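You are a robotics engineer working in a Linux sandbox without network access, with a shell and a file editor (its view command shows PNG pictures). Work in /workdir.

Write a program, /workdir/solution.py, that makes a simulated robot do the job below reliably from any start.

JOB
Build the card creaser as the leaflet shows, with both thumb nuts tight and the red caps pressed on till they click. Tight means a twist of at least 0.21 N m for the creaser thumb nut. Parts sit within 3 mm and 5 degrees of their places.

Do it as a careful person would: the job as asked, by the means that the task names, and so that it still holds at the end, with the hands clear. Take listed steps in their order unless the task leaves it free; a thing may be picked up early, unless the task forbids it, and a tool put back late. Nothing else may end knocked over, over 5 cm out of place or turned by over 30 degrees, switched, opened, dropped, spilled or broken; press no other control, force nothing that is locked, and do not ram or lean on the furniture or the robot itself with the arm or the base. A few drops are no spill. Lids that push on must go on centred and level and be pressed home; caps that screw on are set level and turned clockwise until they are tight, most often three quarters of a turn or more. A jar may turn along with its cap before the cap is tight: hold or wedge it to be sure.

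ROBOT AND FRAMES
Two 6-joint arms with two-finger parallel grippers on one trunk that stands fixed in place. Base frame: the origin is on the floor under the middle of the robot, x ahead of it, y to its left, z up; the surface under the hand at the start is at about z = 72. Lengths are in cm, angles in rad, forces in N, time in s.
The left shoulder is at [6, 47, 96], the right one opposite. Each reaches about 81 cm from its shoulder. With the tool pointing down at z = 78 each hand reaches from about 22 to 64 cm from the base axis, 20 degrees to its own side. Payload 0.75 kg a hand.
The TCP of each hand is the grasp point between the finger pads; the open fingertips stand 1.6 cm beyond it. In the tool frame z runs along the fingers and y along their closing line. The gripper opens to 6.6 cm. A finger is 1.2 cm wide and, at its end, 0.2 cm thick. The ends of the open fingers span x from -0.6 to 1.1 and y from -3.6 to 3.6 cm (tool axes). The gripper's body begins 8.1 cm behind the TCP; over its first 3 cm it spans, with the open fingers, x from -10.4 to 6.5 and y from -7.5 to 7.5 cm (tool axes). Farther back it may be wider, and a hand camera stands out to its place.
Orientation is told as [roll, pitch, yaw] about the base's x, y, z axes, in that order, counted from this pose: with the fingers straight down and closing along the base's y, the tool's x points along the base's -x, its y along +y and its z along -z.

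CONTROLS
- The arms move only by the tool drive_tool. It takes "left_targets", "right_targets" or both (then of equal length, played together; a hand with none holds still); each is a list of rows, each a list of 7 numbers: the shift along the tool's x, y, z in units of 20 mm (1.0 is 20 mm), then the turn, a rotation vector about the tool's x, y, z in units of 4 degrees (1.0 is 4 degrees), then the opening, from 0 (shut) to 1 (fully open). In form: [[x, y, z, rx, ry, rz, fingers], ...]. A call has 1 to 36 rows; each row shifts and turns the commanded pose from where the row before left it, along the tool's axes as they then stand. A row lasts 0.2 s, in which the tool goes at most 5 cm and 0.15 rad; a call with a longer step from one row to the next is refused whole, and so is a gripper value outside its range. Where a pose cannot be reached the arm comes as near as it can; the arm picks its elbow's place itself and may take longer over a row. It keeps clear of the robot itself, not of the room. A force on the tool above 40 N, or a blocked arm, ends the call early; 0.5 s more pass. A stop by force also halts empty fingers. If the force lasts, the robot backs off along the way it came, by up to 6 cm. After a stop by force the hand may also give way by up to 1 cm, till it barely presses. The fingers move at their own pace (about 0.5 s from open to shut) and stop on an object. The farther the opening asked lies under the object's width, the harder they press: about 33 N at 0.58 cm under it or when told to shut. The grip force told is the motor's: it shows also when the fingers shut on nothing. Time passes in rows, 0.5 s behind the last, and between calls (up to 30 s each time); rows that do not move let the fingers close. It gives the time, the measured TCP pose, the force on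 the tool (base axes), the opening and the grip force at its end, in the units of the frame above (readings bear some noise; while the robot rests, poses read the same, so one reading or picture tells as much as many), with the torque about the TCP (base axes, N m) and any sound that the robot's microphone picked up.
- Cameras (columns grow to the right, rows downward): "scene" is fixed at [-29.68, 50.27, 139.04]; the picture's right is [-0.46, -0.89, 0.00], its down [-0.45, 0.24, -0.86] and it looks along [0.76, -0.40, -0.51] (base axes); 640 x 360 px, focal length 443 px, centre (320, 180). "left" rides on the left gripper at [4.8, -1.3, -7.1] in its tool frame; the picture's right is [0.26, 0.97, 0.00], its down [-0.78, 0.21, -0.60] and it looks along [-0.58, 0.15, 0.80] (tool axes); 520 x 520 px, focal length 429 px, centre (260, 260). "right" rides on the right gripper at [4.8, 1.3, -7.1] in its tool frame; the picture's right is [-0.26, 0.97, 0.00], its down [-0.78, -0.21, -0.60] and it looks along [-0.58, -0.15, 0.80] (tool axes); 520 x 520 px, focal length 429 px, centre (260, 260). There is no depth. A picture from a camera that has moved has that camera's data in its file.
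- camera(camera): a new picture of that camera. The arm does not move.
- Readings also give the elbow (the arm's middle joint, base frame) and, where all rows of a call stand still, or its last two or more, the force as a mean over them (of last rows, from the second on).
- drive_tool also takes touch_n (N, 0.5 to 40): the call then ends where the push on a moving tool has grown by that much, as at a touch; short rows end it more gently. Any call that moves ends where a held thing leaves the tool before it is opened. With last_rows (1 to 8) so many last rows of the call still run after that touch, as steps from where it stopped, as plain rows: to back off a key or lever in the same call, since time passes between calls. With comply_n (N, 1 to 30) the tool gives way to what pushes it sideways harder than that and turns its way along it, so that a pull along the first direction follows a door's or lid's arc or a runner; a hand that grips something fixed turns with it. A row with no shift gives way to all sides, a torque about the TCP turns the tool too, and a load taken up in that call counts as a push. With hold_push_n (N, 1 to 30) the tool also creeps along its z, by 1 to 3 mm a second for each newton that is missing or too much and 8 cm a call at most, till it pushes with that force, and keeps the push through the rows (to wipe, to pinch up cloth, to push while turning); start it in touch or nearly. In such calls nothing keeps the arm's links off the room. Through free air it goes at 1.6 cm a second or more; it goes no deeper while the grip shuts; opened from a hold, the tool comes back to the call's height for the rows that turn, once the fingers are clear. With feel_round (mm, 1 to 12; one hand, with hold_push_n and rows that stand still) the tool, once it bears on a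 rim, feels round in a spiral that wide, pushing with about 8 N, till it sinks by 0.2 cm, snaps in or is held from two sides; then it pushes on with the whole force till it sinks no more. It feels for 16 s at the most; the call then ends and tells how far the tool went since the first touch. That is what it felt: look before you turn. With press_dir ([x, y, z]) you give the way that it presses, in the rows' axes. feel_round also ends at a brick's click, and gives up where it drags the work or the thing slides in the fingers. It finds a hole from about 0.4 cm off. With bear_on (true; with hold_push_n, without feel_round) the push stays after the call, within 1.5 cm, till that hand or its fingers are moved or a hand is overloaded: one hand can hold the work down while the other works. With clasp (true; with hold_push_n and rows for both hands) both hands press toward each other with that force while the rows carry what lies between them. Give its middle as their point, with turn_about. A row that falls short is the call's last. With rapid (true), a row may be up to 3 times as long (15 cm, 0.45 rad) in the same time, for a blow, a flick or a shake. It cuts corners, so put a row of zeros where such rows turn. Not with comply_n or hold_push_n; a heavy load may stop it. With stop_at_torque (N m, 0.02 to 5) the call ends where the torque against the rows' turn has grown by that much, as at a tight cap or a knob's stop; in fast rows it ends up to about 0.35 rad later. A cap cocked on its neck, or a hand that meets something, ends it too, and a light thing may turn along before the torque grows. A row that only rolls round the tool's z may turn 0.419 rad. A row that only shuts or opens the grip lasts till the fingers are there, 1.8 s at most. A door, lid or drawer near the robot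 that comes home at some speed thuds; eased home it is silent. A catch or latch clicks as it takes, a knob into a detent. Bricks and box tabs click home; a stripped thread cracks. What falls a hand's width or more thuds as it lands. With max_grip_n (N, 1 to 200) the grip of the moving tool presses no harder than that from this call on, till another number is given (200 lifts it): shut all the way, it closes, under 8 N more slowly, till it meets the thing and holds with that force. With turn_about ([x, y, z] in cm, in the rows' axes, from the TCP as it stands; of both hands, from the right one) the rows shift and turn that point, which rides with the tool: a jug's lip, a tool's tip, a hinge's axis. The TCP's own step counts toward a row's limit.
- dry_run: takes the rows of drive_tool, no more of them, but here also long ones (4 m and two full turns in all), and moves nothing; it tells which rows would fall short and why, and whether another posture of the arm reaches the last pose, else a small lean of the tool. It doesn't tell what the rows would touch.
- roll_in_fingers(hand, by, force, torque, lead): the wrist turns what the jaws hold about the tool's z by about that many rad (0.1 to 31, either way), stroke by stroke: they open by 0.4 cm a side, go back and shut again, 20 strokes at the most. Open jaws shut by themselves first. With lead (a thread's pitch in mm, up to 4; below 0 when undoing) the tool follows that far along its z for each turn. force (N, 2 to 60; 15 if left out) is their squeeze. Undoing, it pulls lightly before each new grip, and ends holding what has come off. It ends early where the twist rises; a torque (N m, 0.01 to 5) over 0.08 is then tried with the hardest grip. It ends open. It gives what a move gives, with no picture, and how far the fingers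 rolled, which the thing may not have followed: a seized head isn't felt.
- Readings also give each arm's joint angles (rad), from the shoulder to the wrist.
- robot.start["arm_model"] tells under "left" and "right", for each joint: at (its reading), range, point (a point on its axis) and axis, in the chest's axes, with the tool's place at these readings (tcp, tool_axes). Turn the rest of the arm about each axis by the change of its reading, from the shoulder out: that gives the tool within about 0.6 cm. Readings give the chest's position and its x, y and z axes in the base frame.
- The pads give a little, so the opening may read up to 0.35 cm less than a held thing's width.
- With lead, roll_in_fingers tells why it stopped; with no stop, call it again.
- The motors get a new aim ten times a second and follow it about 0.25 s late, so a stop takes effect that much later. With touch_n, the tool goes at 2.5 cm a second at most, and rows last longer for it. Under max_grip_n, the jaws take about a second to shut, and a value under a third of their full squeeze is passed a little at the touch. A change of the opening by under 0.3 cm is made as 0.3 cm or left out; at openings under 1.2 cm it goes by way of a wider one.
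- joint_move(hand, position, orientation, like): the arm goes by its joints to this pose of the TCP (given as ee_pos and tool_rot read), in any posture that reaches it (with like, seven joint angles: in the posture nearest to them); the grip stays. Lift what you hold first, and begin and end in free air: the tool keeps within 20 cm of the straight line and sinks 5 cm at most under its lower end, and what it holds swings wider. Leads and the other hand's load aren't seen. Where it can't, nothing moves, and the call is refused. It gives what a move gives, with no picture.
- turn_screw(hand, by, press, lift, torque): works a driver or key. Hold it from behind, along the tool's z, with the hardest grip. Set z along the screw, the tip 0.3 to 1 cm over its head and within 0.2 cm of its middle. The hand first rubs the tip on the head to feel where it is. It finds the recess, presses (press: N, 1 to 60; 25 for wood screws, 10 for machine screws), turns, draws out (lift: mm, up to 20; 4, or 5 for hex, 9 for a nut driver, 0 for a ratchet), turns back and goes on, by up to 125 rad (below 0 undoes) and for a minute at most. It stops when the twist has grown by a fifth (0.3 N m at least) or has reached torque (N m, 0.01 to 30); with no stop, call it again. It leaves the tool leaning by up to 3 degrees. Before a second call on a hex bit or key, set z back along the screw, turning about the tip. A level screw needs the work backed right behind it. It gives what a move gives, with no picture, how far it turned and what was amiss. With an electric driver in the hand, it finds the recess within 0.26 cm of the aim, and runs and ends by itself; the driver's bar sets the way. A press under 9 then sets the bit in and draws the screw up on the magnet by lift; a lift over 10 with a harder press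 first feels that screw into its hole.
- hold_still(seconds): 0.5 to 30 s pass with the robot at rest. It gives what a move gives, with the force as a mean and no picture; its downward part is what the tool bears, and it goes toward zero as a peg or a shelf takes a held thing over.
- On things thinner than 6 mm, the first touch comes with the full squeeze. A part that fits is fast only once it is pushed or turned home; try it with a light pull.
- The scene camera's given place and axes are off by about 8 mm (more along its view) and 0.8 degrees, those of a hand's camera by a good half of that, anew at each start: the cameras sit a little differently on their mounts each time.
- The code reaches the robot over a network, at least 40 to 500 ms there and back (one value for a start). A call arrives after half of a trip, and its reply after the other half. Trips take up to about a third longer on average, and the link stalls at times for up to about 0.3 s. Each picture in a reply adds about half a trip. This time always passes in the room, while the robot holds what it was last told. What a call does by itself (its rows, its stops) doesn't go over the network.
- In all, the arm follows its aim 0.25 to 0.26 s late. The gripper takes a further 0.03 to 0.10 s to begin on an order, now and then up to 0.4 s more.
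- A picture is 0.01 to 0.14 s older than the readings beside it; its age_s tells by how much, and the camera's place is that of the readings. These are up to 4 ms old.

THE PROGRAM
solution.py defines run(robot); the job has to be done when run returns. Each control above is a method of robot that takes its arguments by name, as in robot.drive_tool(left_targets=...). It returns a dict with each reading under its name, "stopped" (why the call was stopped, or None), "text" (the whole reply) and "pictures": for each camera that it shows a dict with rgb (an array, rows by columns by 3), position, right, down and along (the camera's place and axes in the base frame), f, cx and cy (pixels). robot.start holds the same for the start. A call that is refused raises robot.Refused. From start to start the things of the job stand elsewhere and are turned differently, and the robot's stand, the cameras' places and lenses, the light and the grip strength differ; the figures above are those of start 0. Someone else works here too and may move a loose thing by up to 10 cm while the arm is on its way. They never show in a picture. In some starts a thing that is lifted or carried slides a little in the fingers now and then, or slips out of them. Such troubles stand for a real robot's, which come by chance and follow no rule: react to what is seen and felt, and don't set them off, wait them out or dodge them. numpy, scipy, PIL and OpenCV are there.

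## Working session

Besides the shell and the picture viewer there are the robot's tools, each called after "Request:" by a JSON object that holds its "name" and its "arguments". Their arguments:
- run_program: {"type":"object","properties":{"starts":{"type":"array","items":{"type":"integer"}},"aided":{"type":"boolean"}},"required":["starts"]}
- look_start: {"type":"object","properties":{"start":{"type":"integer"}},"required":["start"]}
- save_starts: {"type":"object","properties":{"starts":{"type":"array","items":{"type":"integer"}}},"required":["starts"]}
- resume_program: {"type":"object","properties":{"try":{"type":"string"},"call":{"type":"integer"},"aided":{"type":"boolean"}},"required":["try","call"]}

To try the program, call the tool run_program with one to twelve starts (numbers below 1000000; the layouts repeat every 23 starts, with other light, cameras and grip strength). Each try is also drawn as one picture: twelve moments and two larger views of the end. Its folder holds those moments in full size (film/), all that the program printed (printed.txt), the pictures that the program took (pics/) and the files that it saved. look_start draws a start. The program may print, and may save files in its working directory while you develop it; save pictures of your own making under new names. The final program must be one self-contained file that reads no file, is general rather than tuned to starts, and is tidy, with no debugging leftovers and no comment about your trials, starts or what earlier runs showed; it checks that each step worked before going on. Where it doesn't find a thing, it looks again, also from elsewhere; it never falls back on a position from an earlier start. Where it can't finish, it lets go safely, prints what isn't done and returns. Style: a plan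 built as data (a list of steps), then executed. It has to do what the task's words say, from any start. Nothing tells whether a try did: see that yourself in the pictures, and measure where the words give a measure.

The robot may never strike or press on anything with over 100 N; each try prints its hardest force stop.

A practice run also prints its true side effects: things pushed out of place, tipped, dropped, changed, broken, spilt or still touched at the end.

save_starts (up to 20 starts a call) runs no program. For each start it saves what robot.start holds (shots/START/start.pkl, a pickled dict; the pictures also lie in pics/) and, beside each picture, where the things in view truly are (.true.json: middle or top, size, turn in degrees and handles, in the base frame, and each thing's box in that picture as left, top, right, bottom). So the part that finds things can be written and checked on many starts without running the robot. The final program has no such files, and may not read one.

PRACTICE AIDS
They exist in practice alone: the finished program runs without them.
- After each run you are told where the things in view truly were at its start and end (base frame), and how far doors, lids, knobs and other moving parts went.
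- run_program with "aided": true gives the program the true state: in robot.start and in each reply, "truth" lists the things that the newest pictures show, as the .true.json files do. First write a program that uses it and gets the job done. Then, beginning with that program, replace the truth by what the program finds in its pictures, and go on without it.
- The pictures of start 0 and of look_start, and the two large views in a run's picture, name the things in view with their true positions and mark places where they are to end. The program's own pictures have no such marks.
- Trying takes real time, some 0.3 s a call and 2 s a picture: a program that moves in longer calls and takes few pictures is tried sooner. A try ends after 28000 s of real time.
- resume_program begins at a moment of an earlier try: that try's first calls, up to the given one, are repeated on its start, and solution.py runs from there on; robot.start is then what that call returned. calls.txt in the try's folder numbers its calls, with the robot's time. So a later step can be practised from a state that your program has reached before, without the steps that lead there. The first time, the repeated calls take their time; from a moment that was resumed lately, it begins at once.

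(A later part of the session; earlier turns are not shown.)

```bash
cd /workdir && cat src/a_geom.py src/b_shapes.py src/c_parts.py
```

```text
"""Builds the card creaser: finds each part with the hand cameras, grips it, and fits it as the leaflet shows.

Lengths are in cm and angles in rad. Poses are 4x4 matrices in the robot's base frame.
"""
import functools
import itertools
from dataclasses import dataclass, field, replace

import cv2
import numpy as np
from scipy.linalg import block_diag
from scipy.spatial.transform import Rotation

X, Y, Z = np.eye(3)
HANDS = ("left", "right")
TABLE_Z, BOARD_Z, PLATE_Z = 72.0, 73.2, 75.0


class Setback(Exception):
    """An attempt went wrong; the step can be tried again."""


# ---------------------------------------------------------------- geometry

def unit(v):
    v = np.asarray(v, float)
    return v / np.maximum(np.linalg.norm(v, axis=-1, keepdims=True), 1e-12)


def norm(v):
    return float(np.linalg.norm(v))


def angle(a, b):
    return float(np.arccos(np.clip(unit(a) @ unit(b), -1, 1)))


def turn(rotvec):
    rotvec = np.asarray(rotvec, float)
    return cv2.Rodrigues(rotvec)[0] if rotvec.ndim == 1 else Rotation.from_rotvec(rotvec).as_matrix()


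def rotvec(matrix):
    return Rotation.from_matrix(matrix).as_rotvec()


def turn_onto(a, b):
    """The smallest rotation that takes direction a to direction b."""
    axis = np.cross(a, b)
    if norm(axis) < 1e-9:
        axis = np.cross(a, X if abs(a[0]) < 0.9 else Y)
    return turn(unit(axis) * angle(a, b))


def pose(position=(0, 0, 0), rotation=None):
    rotation = np.eye(3) if rotation is None else rotation
    out = np.zeros(np.broadcast_shapes(np.shape(position)[:-1], rotation.shape[:-2]) + (4, 4))
    out[..., :3, :3], out[..., :3, 3], out[..., 3, 3] = rotation, position, 1
    return out


def inverse(frame):
    back = np.swapaxes(frame[..., :3, :3], -1, -2)
    return pose(-(back @ frame[..., :3, 3:])[..., 0], back)


def apply(frame, points):
    return points @ frame[:3, :3].T + frame[:3, 3]


def shifted(frame, shift):
    out = np.array(frame)
    out[..., :3, 3] += shift
    return out


def nudged(frame, change):
    """The frame shifted by change[:3] and turned about its own origin by change[3:]."""
    return pose(frame[:3, 3] + change[:3], turn(change[3:6]) @ frame[:3, :3])


def difference(frame, origin):
    return np.r_[frame[:3, 3] - origin[:3, 3], rotvec(frame[:3, :3] @ origin[:3, :3].T)]


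def heading_of(frame):
    return np.arctan2(frame[1, 0], frame[0, 0])


def levelled(frame, z):
    return pose((*frame[:2, 3], z), turn(heading_of(frame) * Z))


def spun(frame, by):
    """The frame turned about its own z axis."""
    return frame @ pose(rotation=turn(np.multiply.outer(by, Z)))


def solve_robustly(residuals, start, weights, scales, rounds=3):
    """Gauss-Newton in which residuals far beyond their scale lose their say."""
    x = np.array(start, float)
    for _ in range(rounds):
        r = residuals(x)
        jacobian = np.stack([(residuals(x + 1e-5 * e) - r) / 1e-5 for e in np.eye(len(x))], 1)
        w = weights / (1 + (r / scales) ** 2) ** 2
        x -= np.linalg.solve(jacobian.T @ (jacobian * w[:, None]) + 1e-6 * np.eye(len(x)), jacobian.T @ (w * r))
    return x


# ---------------------------------------------------------------- shapes

def segment(a, b, spacing):
    a, b = np.asarray(a, float), np.asarray(b, float)
    count = max(1, int(norm(b - a) / spacing))
    return a + ((np.arange(count) + 0.5) / count)[:, None] * (b - a), np.tile(unit(b - a), (count, 1))


def circle(centre, radius, spacing):
    a = np.linspace(0, 2 * np.pi, max(8, int(2 * np.pi * radius / spacing)), endpoint=False)
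    out = np.c_[np.cos(a), np.sin(a), 0 * a]
    return centre + radius * out, np.cross(Z, out)


@dataclass
class Shape:
    """A rigid thing as it stands in the finished creaser.

    turned: (x, y, profile) of each round body; a profile lists (radius, z, is the rim sharp) from foot to top
    blocks: (low corner, high corner) of each box
    holes: (x, y, z, radius) of each hole's mouth
    lines: further straight edges
    """
    turned: list = field(default_factory=list)
    blocks: list = field(default_factory=list)
    holes: list = field(default_factory=list)
    lines: list = field(default_factory=list)

    def __post_init__(self):
        self.drums = [(x, y, min(a[0], b[0]), a[1], b[1]) for x, y, profile in self.turned
                      for a, b in zip(profile, profile[1:]) if b[1] > a[1]]
        bodies = [np.vstack([circle(np.array([x, y, z]), r, r / 4)[0] for r, z, _ in profile])
                  for x, y, profile in self.turned]
        bodies += [np.array(list(itertools.product(*zip(low, high)))) for low, high in self.blocks]
        self.bodies, self.corners = bodies, np.vstack(bodies)
        self.half = np.abs(self.corners).max(0)

    def joined(self, other, place):
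        """This shape with another one standing upright at a place on it."""
        x, y, z = place[:3, 3]
        blocks = [np.sort(apply(place, np.array(block)), 0) for block in other.blocks]
        turned = [(x, y, [(r, z + height, is_sharp) for r, height, is_sharp in profile]) for _, _, profile in other.turned]
        return Shape(self.turned + turned, self.blocks + blocks, self.holes, self.lines)

    def edges(self, eye, spacing):
        """Points and tangents of the edges that show from an eye (own frame), and which of them rim a hole."""
        found = [segment(a, b, spacing) for a, b in self.lines]
        for low, high in self.blocks:
            corners = np.array(list(itertools.product(*zip(low, high))))
            found += [segment(corners[i], corners[i | bit], spacing) for i in range(8) for bit in (1, 2, 4)
                      if not i & bit]
        for x, y, profile in self.turned:
            found += self.round_edges(np.array([x, y, 0.0]), profile, eye, spacing)
        plain = sum(len(points) for points, _ in found)
        found += [circle(np.array([x, y, z]), r, spacing) for x, y, z, r in self.holes]
        points, tangents = np.vstack([e[0] for e in found]), np.vstack([e[1] for e in found])
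        seen = ~self.hides(points, eye)
        return points[seen], tangents[seen], (np.arange(len(points)) >= plain)[seen]

    @staticmethod
    def round_edges(foot, profile, eye, spacing):
        outline = np.array([(0, profile[0][1])] + [p[:2] for p in profile] + [(0, profile[-1][1])])
        normals = unit(np.diff(outline, axis=0)[:, ::-1] * [1, -1])
        sight, found = eye - foot, []
        for k, (r, z, sharp) in enumerate(profile):
            points, tangents = circle(foot + z * Z, r, spacing)
            if not sharp:
                out = (points - foot)[:, :2] / r
                facing = [n[0] * (out @ sight[:2] - r) + n[1] * (sight[2] - z) > 0 for n in normals[k:k + 2]]
                points, tangents = points[facing[0] != facing[1]], tangents[facing[0] != facing[1]]
            found.append((points, tangents))
        for (r0, z0), (r1, z1), n in zip(outline[1:], outline[2:], normals[1:]):
            cosine = (r0 - n[1] / n[0] * (sight[2] - z0)) / max(norm(sight[:2]), 1e-9) if n[0] > 0.1 else 2
            for side in (1, -1) if abs(cosine) < 1 else ():
                a = np.arctan2(sight[1], sight[0]) + side * np.arccos(cosine)
                out = np.array([np.cos(a), np.sin(a), 0])
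                found.append(segment(foot + r0 * out + z0 * Z, foot + r1 * out + z1 * Z, spacing))
        return found

    def may_hide(self, points, eye):
        """A quick test: does the shape come near the lines of sight to the points at all?"""
        middle = points.mean(0)
        nearest = middle + np.clip(-middle @ (eye - middle) / norm(eye - middle) ** 2, 0, 1) * (eye - middle)
        return norm(nearest) < norm(self.half) + np.linalg.norm(points - middle, axis=1).max()

    def hides(self, points, eye, skin=0.02):
        """Which of the points lie behind the shape as seen from the eye (own frame)."""
        way = eye - points
        way = np.where(np.abs(way) < 1e-9, 1e-9, way)
        hidden = np.zeros(len(points), bool)
        for low, high in self.blocks:
            a, b = (np.add(low, skin) - points) / way, (np.subtract(high, skin) - points) / way
            hidden |= np.maximum(np.minimum(a, b).max(1), 0) < np.minimum(np.maximum(a, b).min(1), 1)
        flat = (way[:, :2] ** 2).sum(1)
        for x, y, r, z0, z1 in self.drums:
            off = points[:, :2] - (x, y)
            middle = -(off * way[:, :2]).sum(1) / flat
            half = np.sqrt(np.maximum(middle ** 2 - ((off ** 2).sum(1) - (r - skin) ** 2) / flat, 0))
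            a, b = (z0 + skin - points[:, 2]) / way[:, 2], (z1 - skin - points[:, 2]) / way[:, 2]
            hidden |= (np.maximum(np.maximum(middle - half, np.minimum(a, b)), 0)
                       < np.minimum(np.minimum(middle + half, np.maximum(a, b)), 1))
        return hidden

    def distance(self, points):
        """Distance of points (own frame) from the solid; below zero inside it."""
        gaps = [np.abs(points - np.add(low, high) / 2) - np.subtract(high, low) / 2 for low, high in self.blocks]
        for x, y, profile in self.turned:
            z0, z1 = profile[0][1], profile[-1][1]
            gaps.append(np.stack([np.hypot(points[..., 0] - x, points[..., 1] - y) - max(p[0] for p in profile),
                                  np.abs(points[..., 2] - (z0 + z1) / 2) - (z1 - z0) / 2], -1))
        return np.min([np.linalg.norm(np.maximum(g, 0), axis=-1) + np.minimum(g.max(-1), 0) for g in gaps], 0)


def round_shape(profile, bore=0.0, ends=(0, -1)):
    return Shape(turned=[(0, 0, profile)], holes=[(0, 0, profile[end][1], bore) for end in ends if bore])


def block_shape(half, holes=()):
    return Shape(blocks=[(np.negative(half), np.array(half))],
                 holes=[(x, 0, side * half[2], r) for x, r in holes for side in (1, -1)])


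# ---------------------------------------------------------------- the things of the job

AXLE_Y, POST_Y, POST_TOP = 2.2, 7.5, 9.85
SLOT = np.array([-4.78, -1.205])


def outline(low, high):
    corners = [(low[0], low[1], 0), (low[0], high[1], 0), (high[0], high[1], 0), (high[0], low[1], 0)]
    return list(zip(corners, corners[1:] + corners[:1]))


BASE = Shape(blocks=[((-7.18, -9.48, -1.55), (3.96, 9.48, 0))],
             turned=[(0, y, [(0.39, 0, False), (0.39, POST_TOP - 0.2, False), (0.295, POST_TOP, True)])
                     for y in (POST_Y, -POST_Y)],
             holes=[(0, y, 0, 0.58) for y in (AXLE_Y, -AXLE_Y)],
             lines=outline(SLOT - (1.715, 0.296), SLOT + (1.715, 0.296)))
BOARD = Shape(blocks=[((-13.2, -38.0, TABLE_Z - PLATE_Z), (16.8, 38.0, BOARD_Z - PLATE_Z))])


@dataclass(eq=False)
class Kind:
    """A sort of part.

    tones: its colours, each as a middle and a spread in the logs of brightness, red/green and green/blue,
    all counted from the colour of the base
    holds: the points (x, z) at which it may be gripped, the best first; the fingers close along its y
    rights_itself: the lean from which it settles upright when it is let go
    """
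    name: str
    count: int
    shape: Shape
    tones: list
    holds: tuple = ((0, 0), (0, 0.3))
    rights_itself: float = 0.0
    reversible: bool = True

    @property
    def width(self):
        return 2 * self.shape.half[1]

    @property
    def height(self):
        return 2 * self.shape.half[2]

    @property
    def spins(self):
        """The turns about its axis that leave it looking the same."""
        return np.radians(np.arange(0, 360, 15 if self.shape.turned else 180))


def sharp(*profile):
    return [(r, z, True) for r, z in profile]


AXLE = Kind("axle", 2, round_shape(sharp((0.5, -5.25), (0.5, 4.56), (0.5, 4.84), (0.5, 5.05), (0.33, 5.25))),
            [], holds=((0, 0), (0, 2)), reversible=False)
WHEEL = Kind("wheel", 5, round_shape(sharp((1.32, -0.7), (1.32, -0.49), (2.57, -0.49), (2.57, 0.49), (1.32, 0.49),
                                           (1.32, 0.7)), 0.52),
             [((-0.1, -0.42, -0.45), (0.6, 0.17, 0.15))], rights_itself=0.55)
RING = Kind("ring", 5, round_shape(sharp((1.4, -0.66), (1.4, 0.66)), 0.52),
            [((0.72, 0.1, 0.12), (0.35, 0.06, 0.06))], rights_itself=0.7)
SLEEVE = Kind("sleeve", 2, round_shape(sharp((1.19, -3.52), (1.19, 3.52)), 0.43),
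              [((-0.8, 0.05, 0.04), (0.45, 0.06, 0.07)), ((-1.15, 0.22, 0.26), (0.3, 0.09, 0.1))], holds=((0, 1.2), (0, 2.4)))
BRIDGE = Kind("bridge", 1, block_shape((9.2, 1.7, 0.49), [(-POST_Y, 0.42), (-AXLE_Y, 0.52), (AXLE_Y, 0.52), (POST_Y, 0.42)]),
              [((-0.05, 0.7, 0.78), (0.5, 0.13, 0.25))], holds=((0, 0.25), (2, 0.25), (-2, 0.25), (4, 0.25), (-4, 0.25)))
CAP = Kind("cap", 2, round_shape([(r, z, False) for r, z in ((0.92, -0.9), (0.98, -0.84), (0.98, 0.63), (0.86, 0.78), (0.64, 0.9))],
                                 0.59, (0,)),
           [((-0.2, 1.25, 0.12), (0.5, 0.3, 0.16))], rights_itself=0.36, reversible=False)
NUT = Kind("nut", 2, round_shape(sharp((0.8, -0.8), (0.8, -0.3), (1.46, -0.3), (1.46, 0.8)), 0.46),
           [((-0.2, 0.36, 1.1), (0.7, 0.13, 0.3))], holds=((0, 0.2), (0, 0.45)), rights_itself=0.36, reversible=False)
GUIDE = Kind("guide", 1, block_shape((1.6, 0.25, 4.0)), [((0.1, 0.22, 1.2), (0.6, 0.1, 0.3))], holds=((0, 1), (0, 2.5)))
PEG = Kind("axle tip", 2, round_shape([(0.5, -1.0, False), *sharp((0.5, 0.31), (0.5, 0.59), (0.5, 0.8), (0.33, 1.0))]), [],
           holds=((0, 0),), reversible=False)
LOOSE_KINDS = (WHEEL, RING, BRIDGE, CAP, NUT, SLEEVE)

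RACK_TOP = 76.0
GUIDE_IN_RACK, AXLES_IN_RACK = np.array([0, -6.5, 1.8]), np.array([(0, 6.0, 3.05), (0, 0, 3.05)])
RACK = Shape(blocks=[((-2.77, -9.9, BOARD_Z - RACK_TOP), (2.77, 8.95, 0))])
FULL_RACK = Shape(blocks=RACK.blocks + [(GUIDE_IN_RACK - GUIDE.shape.half, GUIDE_IN_RACK + GUIDE.shape.half)],
                  turned=[(x, y, [(0.5, 0, False), (0.5, z + 5.05, True)]) for x, y, z in AXLES_IN_RACK])
```

```bash
cd /workdir && cat src/d_links.py src/d_room.py src/e_arm.py
```

```text
# ---------------------------------------------------------------- the arm's geometry

TOOL_IN_WRIST = np.array([-Z, Y, X]).T
JOINT_AXES, MOTORS = (2, 1, 1, 0, 1, 0), [0, 1, 3, 4, 5, 6]


def about(axis, by):
    """Rotations about one of the three coordinate axes."""
    i, j = (axis + 1) % 3, (axis + 2) % 3
    out = np.zeros(np.shape(by) + (3, 3))
    out[..., axis, axis], out[..., i, i], out[..., j, j] = 1, np.cos(by), np.cos(by)
    out[..., j, i], out[..., i, j] = np.sin(by), -np.sin(by)
    return out


class Links:
    """One arm's kinematics. Its joints are counted from the arm stretched out level along x, elbow up."""
    LOW = np.array([-2.0, -2.4, 0.45, -1.9, 0.25, -2.95])
    HIGH = np.array([2.0, -0.2, 2.5, 1.9, 2.1, 2.95])

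    def __init__(self, model, chest):
        shoulder, elbow, wrist = np.array(model["point"])[[1, 3, 5]]
        self.shoulder = shoulder + chest
        self.lengths = norm(elbow - shoulder), norm(wrist - elbow), norm(model["tcp"] - wrist)
        tool = pose(np.add(model["tcp"], chest), Rotation.from_matrix(np.transpose(model["tool_axes"])).as_matrix())
        joints = self.joints(tool)
        self.signs = np.sign((self.jacobian(joints)[3:].T * np.array(model["axis"])[MOTORS]).sum(1))
        self.zeros = joints - self.signs * np.array(model["at"])[MOTORS]

    def from_readings(self, angles, position):
        """The joints that the motors' angles tell, refined by the tool's more finely read position."""
        joints = self.zeros + self.signs * np.array(angles)[MOTORS]
        return joints + np.linalg.pinv(self.jacobian(joints)[:3]) @ (position - self.tool(joints)[:3, 3])

    def jacobian(self, joints):
        here, *moved = self.tool(joints + 1e-5 * np.eye(7, 6, -1))
        return np.array([difference(frame, here) for frame in moved]).T / 1e-5

    def tool(self, joints):
        rotation, place = np.eye(3), self.shoulder
        for k, length in enumerate((0, self.lengths[0], self.lengths[1], 0, 0, self.lengths[2])):
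            rotation = rotation @ about(JOINT_AXES[k], joints[..., k])
            place = place + length * rotation[..., 0]
        return pose(place, rotation @ TOOL_IN_WRIST)

    def joints(self, tool, least_bend=0.0):
        """The joints for tool poses; a pose beyond reach is drawn in till the elbow has the least bend."""
        upper, fore, hand = self.lengths
        link = tool[..., :3, :3] @ TOOL_IN_WRIST.T
        x, y, z = np.moveaxis(tool[..., :3, 3] - hand * link[..., 0] - self.shoulder, -1, 0)
        bend = np.arccos(np.clip((x * x + y * y + z * z - upper ** 2 - fore ** 2) / (2 * upper * fore), -1, 1))
        bend = np.maximum(bend, least_bend)
        pitch = -np.arctan2(z, np.hypot(x, y)) - np.arctan2(fore * np.sin(bend), upper + fore * np.cos(bend))
        swing = np.arctan2(y, x)
        m = about(1, -pitch - bend) @ about(2, -swing) @ link
        return np.stack([swing, pitch, bend, np.arctan2(m[..., 1, 0], -m[..., 2, 0]),
                         np.arccos(np.clip(m[..., 0, 0], -1, 1)), np.arctan2(m[..., 0, 1], m[..., 0, 2])], -1)

    def strain(self, joints):
        """How awkward postures are: near 0 when easy, infinite beyond the joints' range."""
        room = np.minimum(joints - self.LOW, self.HIGH - joints)
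        cost = (np.maximum(0.3 - room, 0) ** 2).sum(-1) / 0.09 + 0.2 * joints[..., 3] ** 2 + 0.03 * joints[..., 5] ** 2
        return np.where((room > 0).all(-1), cost, np.inf)


# ---------------------------------------------------------------- the gripper and the room it needs

OPEN_GAP = 6.6
FINGERS_DOWN = np.diag([-1.0, 1.0, -1.0])
FINGER_SECTIONS = ((1.6, 0.337, 0.5, -0.007, 0.164), (-4.0, -0.14, 2.06, 0.56, 2.68), (-5.6, 0, 2.8, 0.7, 3.4),
                   (-7.8, 0, 2.6, 0.7, 3.6))
GRIPPER_BLOCKS = (((-2.6, -7.5, -10.2), (2.6, 7.5, -7.8)), ((-10.4, -2.3, -13.5), (-5.0, 2.3, -9.3)),
                  ((2.6, -2.2, -9.5), (6.4, 2.2, -7.1)), ((-5.0, -2.5, -20.0), (3.0, 2.5, -10.2)))


@dataclass(eq=False)
class Thing:
    shape: Shape
    pose: np.ndarray


def finger_section(gap, side, z, middle, half, inner, outer):
    return [(middle + way * half, side * (gap / 2 + y), z) for way in (-1, 1) for y in (inner, outer)]


def finger_corners(gap, side):
    """The corners of a finger's tapered end in the tool frame: four at its tip, then four further back."""
    return np.array([corner for section in FINGER_SECTIONS[:2] for corner in finger_section(gap, side, *section)])


def face_points(low, high, spacing):
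    grid = np.array(list(itertools.product(*(np.linspace(a, b, int((b - a) / spacing) + 2) for a, b in zip(low, high)))))
    return grid[(np.isclose(grid, low) | np.isclose(grid, high)).any(1)]


@functools.cache
def gripper_balls(gap):
    """Balls (x, y, z, radius) that cover the gripper's surface, in the tool frame."""
    balls, sections = [], np.array(FINGER_SECTIONS[::-1])
    for z, side in itertools.product((1.6, 1.2, 0.7, 0.1, -0.6, -1.4, -2.2, -3.1, -4, -4.8, -5.6, -6.6), (1, -1)):
        corners = np.array(finger_section(gap, side, *(np.interp(z, sections[:, 0], c) for c in sections.T)))
        rim = np.unique(face_points(corners.min(0), corners.max(0), 0.9), axis=0)
        balls.append(np.c_[rim, np.full(len(rim), 0.05 * (1.6 - z))])
    for low, high in GRIPPER_BLOCKS:
        faces = face_points(low, high, 1.3 if high[2] > -8 else 2.2)
        balls.append(np.c_[faces, np.full(len(faces), 0.6 if high[2] > -8 else 1.0)])
    return np.vstack(balls)


def part_balls(kind, in_hand):
    """Points on the outside of a held part, as balls in the tool frame."""
    points = face_points(-kind.shape.half, kind.shape.half, 0.8)
    if kind.shape.turned:
        points[:, :2] *= np.minimum(kind.width / 2 / np.maximum(np.linalg.norm(points[:, :2], axis=1, keepdims=True), 1e-6), 1)
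    return np.c_[apply(in_hand, points), np.zeros(len(points))]


def clearance(tools, balls, things, most=3.0):
    """For each tool pose, how far the balls stay from the table and the things; no more than most is told."""
    points = balls[:, :3] @ np.swapaxes(tools[:, :3, :3], 1, 2) + tools[:, None, :3, 3]
    room = np.minimum(points[..., 2] - TABLE_Z - balls[:, 3], most)
    radii, lowest, highest = np.broadcast_to(balls[:, 3], room.shape), points.min(1), points.max(1)
    for thing in things:
        corners = apply(thing.pose, thing.shape.corners)
        low, high = corners.min(0) - most, corners.max(0) + most
        rows = np.flatnonzero(((highest > low) & (lowest < high)).all(1))
        row, ball = np.nonzero(((points[rows] > low) & (points[rows] < high)).all(-1))
        near = rows[row], ball
        room[near] = np.minimum(room[near], thing.shape.distance(apply(inverse(thing.pose), points[near])) - radii[near])
    return room.min(1)


def facing(heading, tilt):
    """Tool rotations with the fingers tilted from straight down toward a heading, and closing level across it."""
    return about(2, heading) @ about(1, np.negative(tilt)) @ FINGERS_DOWN


def free_path(links, start, goal, balls, things):
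    """The lowest smooth arc between two postures that stays clear, or None."""
    ends = links.tool(np.array([start, goal]))
    count = int(np.clip(2 * norm(difference(*ends) * (1, 1, 1, 8, 8, 8)), 20, 90))
    t, end_room = np.linspace(0, 1, count)[:, None], clearance(ends, balls, things)
    blend = np.hstack([(1 - t) ** 3, 3 * t * (1 - t) ** 2, 3 * t * t * (1 - t), t ** 3])
    detours = [[0 * Z] + [by * way for by in (5, 11, 18, 27) for way in (Z, -end[:3, 2])] for end in ends]
    detours = sorted(itertools.product(*detours), key=lambda lifts: norm(lifts[0]) + norm(lifts[1]))
    for margin, lifts in itertools.product((2.6, 1.2, 0.5), detours):
        vias = links.joints(shifted(ends, np.array(lifts)), least_bend=links.LOW[2])
        path = blend @ np.array([start, *np.clip(vias, links.LOW, links.HIGH), goal])
        tools = links.tool(path)
        way = np.r_[0, np.cumsum(np.linalg.norm(np.diff(tools[:, :3, 3], axis=0), axis=1))]
        near_ends = np.minimum(end_room[0] + 0.07 * margin * way, end_room[1] + 0.07 * margin * (way[-1] - way)) - 0.3
        if (clearance(tools, balls, things) > np.minimum(near_ends, margin)).all():
            return path
    return None


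# ---------------------------------------------------------------- driving an arm

ROW_SHIFT, ROW_TURN, CALL_ROWS = 2.0, np.radians(4), 36


def picture_pose(picture):
    axes = np.array([picture["right"], picture["down"], picture["along"]]).T
    return pose(picture["position"], Rotation.from_matrix(axes).as_matrix())


def between(start, end, count):
    """Evenly spaced poses on the straight way from start to end."""
    change, shares = difference(end, start), np.linspace(0, 1, count)[:, None]
    return pose(start[:3, 3] + shares * change[:3], turn(shares * change[3:]) @ start[:3, :3])


def steps_of(poses):
    """Shift and turn from each pose to the next, in the axes of the former."""
    steps = inverse(poses[:-1]) @ poses[1:]
    return steps[:, :3, 3], rotvec(steps[:, :3, :3])


class Arm:
    """One arm, worked in true joints: the motors' readings plus an offset that calibration finds.

    A soft joint stays behind its command by its sag, and by its play against the way it last moved;
    at rest it slowly creeps out of that play. Commands lead the wanted joints by as much.
    """
    CREEP_SECONDS = 40
    FINE_JOINTS = [1, 3, 4, 5]
    STIFFNESS = np.array([250, 250, 250, 75, 75, 30])

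    def __init__(self, robot, hand):
        self.robot, self.hand = robot, hand
        self.links = Links(robot.start["arm_model"][hand], robot.start["chest position"])
        self.offset, self.sag, self.lead = np.zeros((3, 6))
        self.reply, self.opening, self.touching, self.snapped = robot.start, OPEN_GAP, False, False
        self.held, self.in_hand = None, None
        self.wait(1.5)
        self.command = self.read
        self.given_mount = inverse(self.tool) @ picture_pose(robot.camera(camera=hand)["pictures"][hand])
        self.mount = self.given_mount

    def note(self, reply):
        self.lead = self.lead * np.exp((self.reply["clock"] - reply["clock"]) / self.CREEP_SECONDS)
        self.reply = reply
        self.read = self.links.from_readings(reply[self.hand + "_joint angles"], reply[self.hand + "_ee_pos"])
        self.gap = reply[self.hand + "_finger_gap"]
        self.force, self.twist = np.array(reply[self.hand + "_contact_force"]), reply[self.hand + "_torque"][2]
        self.snapped |= "snap" in str(reply.get("heard")) or "click" in str(reply.get("heard"))
        if self.held is not None:
            self.held.pose = self.tool @ self.in_hand

    @property
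    def joints(self):
        return self.read + self.offset

    @property
    def tool(self):
        return self.links.tool(self.joints)

    @property
    def play(self):
        reach = norm((self.tool[:3, 3] - self.links.shoulder)[:2])
        return np.array([3.0, 0.23 * reach, 6.0, 2.2, 2.6, 2.5]) * 1e-3

    @property
    def balls(self):
        """Balls round the gripper and what it holds."""
        balls = gripper_balls(round(max(self.gap, self.opening), 1))
        return balls if self.held is None else np.vstack([balls, part_balls(self.held.kind, self.in_hand)])

    def wait(self, seconds):
        self.note(self.robot.hold_still(seconds=seconds))

    def send(self, commands, **options):
        """Plays one row for each commanded posture."""
        shifts, turns = steps_of(self.links.tool(np.vstack([self.command, commands])))
        rows = np.c_[shifts / ROW_SHIFT, turns / ROW_TURN, np.full(len(shifts), np.clip(self.opening / OPEN_GAP, 0, 1))]
        try:
            self.note(self.robot.drive_tool(**{self.hand + "_targets": rows.tolist()}, **options))
        except self.robot.Refused as refusal:
            raise Setback(f"the robot refused a move ({refusal})") from refusal
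        cut_short = bool(self.reply["stopped"]) or any("out of reach" in key for key in self.reply)
        self.command, self.lead = (self.read, np.zeros(6)) if cut_short else (commands[-1], self.lead)
        if self.held is not None and self.gap < 0.15:
            lost, self.held = self.held, None
            lost.score = 0
            raise Setback(f"the {lost.kind.name} isn't in the fingers")
        if cut_short and not options:
            raise Setback(f"the {self.hand} arm was stopped on its way")

    def follow(self, path, speed, **options):
        """Moves through postures, the first being the present one, easing in and out at up to speed cm a row."""
        if not self.touching:
            self.sag = self.command - (path[0] - self.offset) - self.lead * self.play
        leads = np.array(list(itertools.accumulate(
            np.diff(path, axis=0), lambda lead, step: np.clip(lead + step / 1e-3, -1, 1), initial=self.lead)))
        commands = np.vstack([self.command, path - self.offset + self.sag + leads * self.play])
        shifts, turns = steps_of(self.links.tool(commands))
        way = np.r_[0, np.cumsum(np.maximum(np.linalg.norm(shifts, axis=1), 27 * np.linalg.norm(turns, axis=1)) + 1e-9)]
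        count = int(1.6 * way[-1] / speed) + 2
        calls = -(-count // (CALL_ROWS - 1))
        ease = (1 - np.cos(np.linspace(0, np.pi, -(-count // calls) + 1))) / 2
        for call in range(calls):
            marks = (call + np.r_[ease[1:], 1]) / calls * way[-1]
            self.send(np.stack([np.interp(marks, way, column) for column in commands.T], 1), **options)
            if self.reply["stopped"]:
                return
        self.lead = leads[-1]

    def glide(self, goal, speed=0.8):
        """Moves the tool straight to a pose. A turn too small to be made reliably is left out."""
        start = self.tool
        if norm(difference(goal, start)[3:]) < 0.009:
            start = pose(start[:3, 3], goal[:3, :3])
        self.follow(self.links.joints(between(start, goal, 25)), speed)

    def nudge(self, goal, speed=0.3):
        """A short move to a pose's place and heading by the shoulder's lift and the wrist, which is steadier than by all joints."""
        change, wanted = np.zeros(6), [0, 1, 2, 5]
        change[self.FINE_JOINTS] = np.linalg.solve(self.links.jacobian(self.joints)[np.ix_(wanted, self.FINE_JOINTS)],
                                                   difference(goal, self.tool)[wanted])
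        self.follow(np.linspace(self.joints, self.joints + change, 8), speed)

    def settle(self, goal, sideways, upward, heading=0.03, tries=4):
        """Brings the tool to a pose, to within so much."""
        for _ in range(tries):
            miss = difference(goal, self.tool)
            if norm(miss[:2]) > 0.4 or abs(miss[2]) > 1 or norm(miss[3:5]) > 0.025:
                self.glide(goal, 0.5)
            elif norm(miss[:2]) > sideways or abs(miss[2]) > upward or abs(miss[5]) > heading:
                self.nudge(goal)

    def press(self, newtons):
        """Leans straight down by so much more, each joint giving way under its own share of the load."""
        command = self.command - self.links.jacobian(self.joints)[2] * newtons / 100 / self.STIFFNESS
        self.send(np.vstack([np.linspace(self.command, command, int(abs(newtons) / 1.5) + 3)[1:], command]))

    def set_fingers(self, opening):
        self.opening = opening
        self.send(np.tile(self.command, (2, 1)))

    def look(self):
        self.wait(0.5)
        return View(self.robot.camera(camera=self.hand)["pictures"][self.hand], self)
```

```bash
cd /workdir && cat src/f_view.py src/g_calibrate.py src/h_find.py
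```

```text
# ---------------------------------------------------------------- pictures

class View:
    """A hand camera's picture, with the posture it was taken in."""

    def __init__(self, picture, arm):
        self.image = cv2.GaussianBlur(picture["rgb"].astype(np.float32), (0, 0), 0.6)
        self.focal, self.centre = picture["f"], np.array([picture["cx"], picture["cy"]]) - 0.5
        self.arm, self.gap, self.likenesses = arm, arm.gap, {}
        self.read = arm.links.joints(picture_pose(picture) @ inverse(arm.given_mount))
        self.refresh()

    def refresh(self):
        """Places the camera by the arm's present calibration and masks the fingers."""
        self.tool = self.arm.links.tool(self.read + self.arm.offset)
        self.camera = self.tool @ self.arm.mount
        covered = np.zeros(self.image.shape[:2], np.uint8)
        for side in (1, -1):
            corners = self.project(finger_corners(self.gap, side), self.arm.mount)
            cv2.fillConvexPoly(covered, cv2.convexHull(corners.astype(np.int32)), 1)
        self.clear = cv2.dilate(covered, np.ones((9, 9))) == 0

    @property
    def eye(self):
        return self.camera[:3, 3]

    def project(self, points, camera=None):
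        camera = self.camera if camera is None else camera
        seen = (points - camera[:3, 3]) @ camera[:3, :3]
        return seen[..., :2] / np.maximum(seen[..., 2:], 0.5) * self.focal + self.centre

    def ray(self, pixels):
        flat = (np.asarray(pixels, float) - self.centre) / self.focal
        return unit(np.concatenate([flat, np.ones_like(flat[..., :1])], -1) @ self.camera[:3, :3].T)

    def on_plane(self, pixels, z):
        rays = self.ray(pixels)
        return self.eye + rays * (z - self.eye[2]) / np.minimum(rays[..., 2:], -0.05)

    def inside(self, pixels, border=3):
        return ((pixels > border) & (pixels < np.array(self.clear.shape[::-1]) - 1 - border)).all(-1)

    def pick(self, array, pixels):
        columns, rows = np.moveaxis(np.clip(pixels + 0.5, 0, np.array(self.clear.shape[::-1]) - 1).astype(int), -1, 0)
        return array[rows, columns]

    def shows(self, points):
        pixels = self.project(points)
        return self.inside(pixels) & self.pick(self.clear, pixels) & ((points - self.eye) @ self.camera[:3, 2] > 1)

    def sees(self, points, others):
        """Which of the points show in the picture and aren't hidden by other things."""
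        seen = self.shows(points)
        for other in others:
            back = inverse(other.pose)
            own, eye = apply(back, points), apply(back, self.eye)
            if len(own) and other.shape.may_hide(own, eye):
                seen &= ~other.shape.hides(own, eye, skin=-0.03)
        return seen

    def likeness(self, kind):
        """For each pixel, how like the kind's colour it is, from 0 to 1."""
        if kind not in self.likenesses:
            colours = np.log(self.image / self.arm.grey + 0.05)
            tones = colours @ np.array([[1 / 3, 1, 0], [1 / 3, -1, 1], [1 / 3, 0, -1]], np.float32)
            apart = np.min([(((tones - middle) / spread) ** 2).sum(-1) for middle, spread in np.float32(kind.tones)], 0)
            self.likenesses[kind] = np.exp(-0.5 * apart).astype(np.float16)
        return self.likenesses[kind]

    def find_edges(self, points, tangents, reach, camera=None, slip=0):
        """Searches across projected edge points for the picture's edges, about reach pixels far.

        Gives the pixels, the ways searched, how far along these an edge lies, and its strength from 0 to 1.
        """
        pixels = self.project(points, camera)
        along = unit(self.project(points + 0.01 * tangents, camera) - pixels)
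        pixels, across = pixels + slip, along[:, ::-1] * (1, -1)
        ticks = np.arange(-int(2 * reach + 3), int(2 * reach + 3) + 1)
        line = (pixels[:, None] + ticks[:, None] * across[:, None]).astype(np.float32)
        colours = sum(cv2.remap(self.image, line + (side * along[:, None]).astype(np.float32), None, cv2.INTER_LINEAR,
                                borderMode=cv2.BORDER_REPLICATE) for side in (-1.5, 0, 1.5)) / 3
        slope = np.linalg.norm(colours[:, 2:] - colours[:, :-2], axis=2)
        before, here, after, ticks = slope[:, :-2], slope[:, 1:-1], slope[:, 2:], ticks[2:-2]
        faint = 4 + 0.22 * colours.mean((1, 2))[:, None]
        strength = np.where((here >= before) & (here > after) & (here > faint / 3), here / (here + faint), 0)
        best = np.arange(len(points)), (strength * np.exp(-0.5 * (ticks / reach) ** 2)).argmax(1)
        fine = 0.5 * (before - after)[best] / np.minimum((before - 2 * here + after)[best], -1e-6)
        return pixels, across, ticks[best[1]] + np.clip(fine, -1, 1), strength[best]

    def leverage(self, points, across):
        """How far points move across their edges, in pixels, for each cm they shift."""
        seen = (points - self.eye) @ self.camera[:3, :3]
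        inward = -(across * seen[:, :2]).sum(1) / seen[:, 2]
        return (np.c_[across, inward] * self.focal / seen[:, 2:]) @ self.camera[:3, :3].T


@dataclass
class Fit:
    """A pose fitted to pictures: the share of all edge points, and of those round holes, found there; and their number."""
    pose: np.ndarray
    support: float = 0.0
    hole: float = 0.0
    count: int = 0


def visible_edges(shape, place, view, others, spacing):
    eye = apply(inverse(place), view.eye)
    points, tangents, holes = shape.edges(eye, spacing * norm(eye) / view.focal)
    points, tangents = apply(place, points), tangents @ place[:3, :3].T
    seen = view.sees(points, others)
    return points[seen], tangents[seen], holes[seen]


def fit_edges(shape, start, views, reaches, leeway, others=(), spacing=4, slack=0.01, axes=np.eye(3)):
    """Moves a shape from a starting pose till its edges lie on those of the pictures.

    leeway tells how far it may be expected to shift along and turn about the axes, and slack by how many
    pixels each picture may be off as a whole; others are things that may hide the shape.
    """
    place, slips = start, np.zeros((len(views), 2))
    turned = block_diag(axes, axes, np.eye(slips.size))
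    stiffness = turned / np.square(np.r_[leeway, np.repeat(np.broadcast_to(slack, len(views)), 2)]) @ turned.T
    for reach in reaches:
        rows = []
        for view, slip, own in zip(views, slips, np.eye(len(views))):
            points, tangents, holes = visible_edges(shape, place, view, others, spacing)
            if len(points):
                _, across, offsets, strength = view.find_edges(points, tangents, reach, slip=slip)
                lever = view.leverage(points, across)
                rows.append(np.c_[lever, np.cross(points - place[:3, 3], lever), np.kron(own, across),
                                  offsets, strength, holes])
        if not rows:
            return Fit(start)
        rows = np.vstack(rows)
        jacobian, (offsets, strength, holes), change = rows[:, :-3], rows[:, -3:].T, np.zeros(len(stiffness))
        gone = np.r_[difference(place, start), slips.ravel()]
        for _ in range(3):
            misses = offsets - jacobian @ change
            weights = strength / (1 + (misses / reach) ** 2) ** 2 / max(reach, 1) ** 2
            change += np.linalg.solve(jacobian.T @ (jacobian * weights[:, None]) + stiffness,
                                      jacobian.T @ (weights * misses) - stiffness @ (gone + change))
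        place, slips = nudged(place, change), slips + change[6:].reshape(-1, 2)
    found = np.minimum(strength / 0.4, 1) * np.exp(-0.5 * ((offsets - jacobian @ change) / 0.8) ** 2)
    return Fit(place, float(found.mean()), float((found @ holes + 1.8) / (holes.sum() + 3)), len(found))


# ---------------------------------------------------------------- finding the base and calibrating on it

MAP_STEP = 0.5
BASE_MIDDLE = np.array([-1.62, 0, 0])


def base_guesses(view, yaws):
    """Poses at which a plate of the base's size is bluer than what lies on each side of it, the likeliest first."""
    ticks, guesses = np.arange(-30, 31) * MAP_STEP, []
    around = np.stack(np.broadcast_arrays(ticks[:, None], ticks, 0), -1)
    for z in PLATE_Z + np.array([0, -2.5, 2.5]):
        ground = np.stack(np.broadcast_arrays(np.arange(10, 85, MAP_STEP)[:, None], np.arange(-60, 60, MAP_STEP), z), -1)
        colours = np.log(view.pick(view.image, view.project(ground)) + 8)
        blueness, shown = colours[..., 2] - colours[..., 0], view.shows(ground)
        if shown.sum() < 500:
            continue
        low, high = np.percentile(blueness[shown], (10, 90))
        blueness = (np.clip((blueness - low) / (high - low) * 3 - 1.5, -1, 1) * shown).astype(np.float32)
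        for yaw in yaws:
            own = (around @ turn(yaw * Z))[..., :2]
            beyond = np.abs(own) - (5.56, 9.48)
            sides = [(way * own[..., k] > 0) & (np.abs(beyond[..., k] - 1.7) < 1.2) & (beyond[..., 1 - k] < 0)
                     for k in (0, 1) for way in (1, -1)]
            plate, *sides = [cv2.filter2D(blueness, -1, area / area.sum(), borderType=cv2.BORDER_CONSTANT)
                             for area in [beyond.max(-1) < 0, *sides]]
            match = 2 * plate - np.mean(sides, 0) - np.max(sides, 0)
            best = np.unravel_index(match.argmax(), match.shape)
            guesses.append((match[best], pose(ground[best] - turn(yaw * Z) @ BASE_MIDDLE, turn(yaw * Z))))
    return [place for _, place in sorted(guesses, key=lambda guess: -guess[0])]


def sight_base(view, guesses):
    """The base's pose as one picture and a still uncertain camera pose make it out, or None."""
    fits = []
    for lean, guess in itertools.product((0 * X, X, -X, Y, -Y), guesses):
        fit = fit_edges(BASE, nudged(guess, np.r_[0, 0, 0, 0.07 * lean]), [view], (14, 12, 10, 8, 6, 4, 3, 2, 1.5, 1),
                        (3, 3, 3, 0.1, 0.1, 0.1), spacing=7)
        fits += [fit] * (fit.count > 100 and fit.support > 0.7)
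        if fits and fits[-1].support > 0.88:
            break
    return max(fits, key=lambda fit: fit.support).pose if fits else None


def finger_edges(view):
    """Points and tangents, in the tool frame, of the fingers' outline in a picture."""
    found = []
    for side in (1, -1):
        corners = finger_corners(view.gap, side)
        hull = cv2.convexHull(view.project(corners, view.arm.mount).astype(np.float32), returnPoints=False).ravel()
        found += [segment(corners[i], corners[j], 0.2) for i, j in zip(hull, np.roll(hull, 1)) if min(i, j) < 4]
    points, tangents = np.vstack([edge[0] for edge in found]), np.vstack([edge[1] for edge in found])
    seen = view.inside(view.project(points, view.arm.mount))
    return points[seen], tangents[seen]


def calibrate(arms, sightings, base, finger_reaches=()):
    """Finds the joints' offsets, the cameras' mounts and the base's pose that explain all sightings of the base.

    A sighting is a view with the base's pose in its camera's frame. With finger_reaches the outline of the
    fingers in these views ties each mount to its tool. Gives the base's pose and each sighting's miss in pixels.
    """
    marks = np.array([(x, y, 0) for x in (-7, 4) for y in (-9, 9)] + [(0, y, POST_TOP) for y in (POST_Y, -POST_Y)])
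    usual = np.r_[20, 20, 1, np.tile([0.02, 0.02, 0.02, 0.07, 0.07, 0.07, 0.4, 0.4, 0.4, 0.007, 0.007, 0.007], 2)]
    level = levelled(base, PLATE_Z)

    def unpack(x):
        own = dict(zip(arms, x[3:].reshape(2, 12)))
        return (nudged(level, np.r_[x[:2], 0, 0, 0, x[2]]),
                {arm: (own[arm][:6], nudged(arm.given_mount, own[arm][6:])) for arm in arms})

    def residuals(x, outlines):
        place, settings = unpack(x)
        misses = []
        for view, seen in sightings:
            offset, mount = settings[view.arm]
            misses.append((view.project(apply(place, marks), view.arm.links.tool(view.read + offset) @ mount)
                           - view.project(apply(seen, marks), pose())).ravel())
        for view, points, across, targets in outlines:
            misses.append(((view.project(points, settings[view.arm][1]) - targets) * across).sum(1))
        return np.concatenate([x / usual, *misses])

    x = np.r_[0, 0, 0, np.ravel([np.r_[arm.offset, difference(arm.mount, arm.given_mount)] for arm in arms])]
    for reach in (None, *finger_reaches):
        outlines, weights = [], [np.ones(len(x) + 2 * len(marks) * len(sightings))]
        for view, _ in sightings if reach else ():
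            points, tangents = finger_edges(view)
            pixels, across, offsets, strength = view.find_edges(points, tangents, reach, view.arm.mount)
            outlines.append((view, points, across, pixels + offsets[:, None] * across))
            weights.append(0.1 * strength)
        weights = np.concatenate(weights)
        scales = np.r_[np.full(len(x), 1e3), np.full(2 * len(marks) * len(sightings), 6 if reach else 300)]
        x = solve_robustly(lambda x: residuals(x, outlines), x, weights,
                           np.r_[scales, np.full(len(weights) - len(scales), reach or 1)], 2 if reach else 4)
        for arm, setting in unpack(x)[1].items():
            arm.offset, arm.mount = setting
    misses = residuals(x, [])[len(x):].reshape(len(sightings), -1)
    return unpack(x)[0], np.sqrt((misses ** 2).mean(1))


# ---------------------------------------------------------------- finding parts

SURE, LIKELY = 0.72, 0.45


@dataclass(eq=False)
class Part:
    kind: Kind
    pose: np.ndarray
    score: float = 1.0

    @property
    def shape(self):
        return self.kind.shape

    @property
    def centre(self):
        return self.pose[:3, 3]

    @property
    def axis(self):
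        return self.pose[:3, 2]


def rests(kind):
    """The ways in which a part may lie about: the heights at which its outline shows, and its rotations."""
    half, yaws = kind.shape.half, about(2, np.radians(np.arange(0, 180, 6)))
    if kind is GUIDE:
        return [(BOARD_Z + np.array([3.5, 6, 8.2]), yaws)]
    if kind is BRIDGE:
        return [([BOARD_Z + 2 * half[2]], yaws)]
    levels = np.array([0.2, 2 * half[2]] if kind is SLEEVE else [1.5 * half[2]])
    return [(BOARD_Z + levels, np.eye(3)[None]), ([TABLE_Z + 1.5 * half[0]], yaws[::2] @ about(1, np.pi / 2))]


def colour_map(kind, views, ground):
    """How like the kind's colour each point looks, with near and steep views counting most."""
    votes, weights = 0, 1e-5
    for view in views:
        sight = view.eye - ground
        weight = view.shows(ground) * sight[..., 2] ** 2 / (sight ** 2).sum(-1) ** 2
        votes, weights = votes + weight * view.pick(view.likeness(kind), view.project(ground)), weights + weight
    return (votes / weights).astype(np.float32)


def colour_seeds(kind, views, low, high, count):
    """Poses between two corners at which the views agree on a patch of the part's colour and outline."""
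    seeds, step = [], 0.4
    xs, ys = (np.arange(low[k] - 4, high[k] + 4, step) for k in (0, 1))
    grid = np.stack(np.broadcast_arrays(xs[:, None], ys, 0), -1)
    for levels, rotations in rests(kind):
        likeness, matches = np.mean([colour_map(kind, views, grid + z * Z) for z in levels], 0), []
        for rotation in rotations:
            size = int(norm(kind.shape.half) / step) + 4
            patch = np.zeros((2 * size + 1,) * 2, np.uint8)
            corners = (kind.shape.corners @ rotation.T)[:, 1::-1] / step * 0.9 + size
            cv2.fillConvexPoly(patch, cv2.convexHull(np.round(corners).astype(np.int32)), 1)
            rim = cv2.dilate(patch, np.ones((7, 7))) - cv2.dilate(patch, np.ones((3, 3)))
            matches.append(cv2.filter2D(likeness, -1, patch / patch.sum() - rim / rim.sum(), borderType=cv2.BORDER_CONSTANT))
        match, best = np.max(matches, 0), np.argmax(matches, 0)
        peaks = (match >= cv2.dilate(match, np.ones((7, 7)))) & (match > 0.08)
        peaks &= ((grid[..., :2] > low) & (grid[..., :2] < high)).all(-1)
        for cell in sorted(zip(*np.nonzero(peaks)), key=lambda cell: -match[cell])[:count]:
            seeds.append(pose(grid[cell] + np.mean(levels) * Z, rotations[best[cell]]))
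    return seeds


def best_views(views, point, count):
    """The nearest and steepest views of a point, from sides as different as can be."""
    views, chosen = [view for view in views if view.shows(point)], []
    while views and len(chosen) < count:
        def worth(view):
            sight = view.eye - point
            apart = min([angle(sight, other.eye - point) for other in chosen] + [0.6])
            return (0.2 + apart) * (0.3 + unit(sight)[2]) / norm(sight) * view.shows(point + circle(0, 1.5, 1)[0]).mean()
        chosen.append(max(views, key=worth))
        views.remove(chosen[-1])
    return chosen


def stand_on(ground, shape, rotation, point):
    """The pose in which a shape, let down over a point, first meets the table or one of the ground's blocks."""
    corners = shape.corners @ rotation.T
    corners = np.vstack([corners, *((corners + np.roll(corners[::-1], k, 0)) / 2 for k in range(2))]) + (*point[:2], 0)
    return pose((*point[:2], (floor_under(ground, corners) - corners[:, 2]).max()), rotation)


def floor_under(ground, points):
    heights = np.full(points.shape[:-1], TABLE_Z)
    for thing in ground:
        own = apply(inverse(thing.pose), points)
        for low, high in thing.shape.blocks:
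            over = ((own[..., :2] > low[:2]) & (own[..., :2] < high[:2])).all(-1)
            heights = np.where(over, np.maximum(heights, thing.pose[2, 3] + high[2]), heights)
    return heights


def ways_to_lie(kind, seed, ground):
    """Starting poses for a fit: as the seed has it, leaning from a step in the ground, and each of these upside down."""
    centre, half = seed[:3, 3], kind.shape.half
    around = circle(np.zeros(3), half.max(), half.max() / 3)[0]
    downhill = -(floor_under(ground, centre + around) - TABLE_Z) @ around
    starts = [stand_on(ground, kind.shape, seed[:3, :3], centre)]
    if norm(downhill) > 0.1 and kind is not SLEEVE:
        upright = seed[:3, :3] if kind is BRIDGE else np.eye(3)
        for lean in {BRIDGE: (0.15, 0.35), WHEEL: (0.45,)}.get(kind, (0.6, 1.0)):
            tilted = turn(np.cross(Z, unit(downhill)) * lean) @ upright
            starts.append(pose((*centre[:2], BOARD_Z + 0.3), tilted))
    return starts if kind.reversible else starts + [start @ pose(rotation=about(0, np.pi)) for start in starts]


def colour_match(kind, place, views, others):
    """How much of what the views show at the part's top has its colour."""
    if not kind.tones:
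        return 1.0
    points, likeness = apply(place, 0.8 * kind.shape.corners), []
    points = points[points[:, 2] > points[:, 2].max() - 0.3 * np.ptp(points[:, 2])]
    for view in views:
        likeness += list(view.pick(view.likeness(kind), view.project(points[view.sees(points, others)])))
    return float(np.mean(likeness)) if likeness else 0.0


def fit_part(kind, starts, views, others, slack=2):
    """The part that fits the views best from one of the starting poses; its score is about 1 when all agrees."""
    parts = []
    for start in starts:
        fit = fit_edges(kind.shape, start, views, (12, 9, 6, 4, 3, 2, 1.5, 1), (1, 1, 0.3, 0.3, 0.3, 0.3), others, slack=slack)
        edges = fit.support + 0.25 * (fit.hole - 0.6)
        parts.append(Part(kind, fit.pose, edges * min(1, colour_match(kind, fit.pose, views, others) / 0.4)))
    return max(parts, key=lambda part: part.score)


def find_parts(kind, views, low, high, ground, others, count):
    """Up to count parts of a kind between two corners, apart from the things already known; the surest first."""
    def apart(place, things):
        return all(thing.shape.distance(apply(inverse(thing.pose), place[:3, 3])) > 0.2 for thing in things)

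    solid, parts, doubtful = [thing for thing in others if thing.shape is not BOARD], [], []
    trials = [ways_to_lie(kind, seed, ground) for seed in colour_seeds(kind, views, low, high, count + 10)]
    for shifts in ([0 * X], 0.7 * np.array([X, -X, Y, -Y])):
        for starts in trials:
            if len(parts) < count and apart(starts[0], parts):
                part = fit_part(kind, [shifted(start, shift) for start in starts for shift in shifts],
                                best_views(views, starts[0][:3, 3], 3), others + parts)
                lowest, highest = (stand_on(under, kind.shape, part.pose[:3, :3], part.centre)[2, 3] for under in ([], ground))
                astray = max(lowest - part.centre[2], part.centre[2] - highest, 0.6) - 0.6
                part.score *= np.exp(-0.5 * (astray / 0.3) ** 2) * apart(part.pose, solid + parts)
                (parts if part.score > SURE else doubtful).append(part)
    for part in sorted(doubtful, key=lambda part: -part.score):
        parts += [part] * (len(parts) < count and part.score > LIKELY and apart(part.pose, parts))
    return sorted(parts, key=lambda part: -part.score)


def find_rack(views, low, high, others):
    """The pose of the rack that holds the axles and the guide, found by the guide's colour; or None."""
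    fits = []
    for seed in colour_seeds(GUIDE, views, low, high, 3):
        guide = pose((*seed[:2, 3], RACK_TOP + GUIDE_IN_RACK[2]), seed[:3, :3])
        guide = fit_part(GUIDE, [spun(guide, by) for by in (0, 0.5, -0.5)], best_views(views, guide[:3, 3], 3), others).pose
        for by in (0, np.pi):
            rotation = about(2, heading_of(guide) + by)
            start = pose((*(guide[:3, 3] - rotation @ GUIDE_IN_RACK)[:2], RACK_TOP), rotation)
            fits.append(fit_edges(FULL_RACK, start, best_views(views, start[:3, 3], 4), (14, 12, 9, 6, 4, 3, 2, 1.5, 1),
                                  (1, 1, 0.2, 0.01, 0.01, 0.2), others, 6, slack=2))
    best = max(fits, key=lambda fit: fit.support, default=Fit(None))
    return best.pose if best.support > 0.5 else None
```

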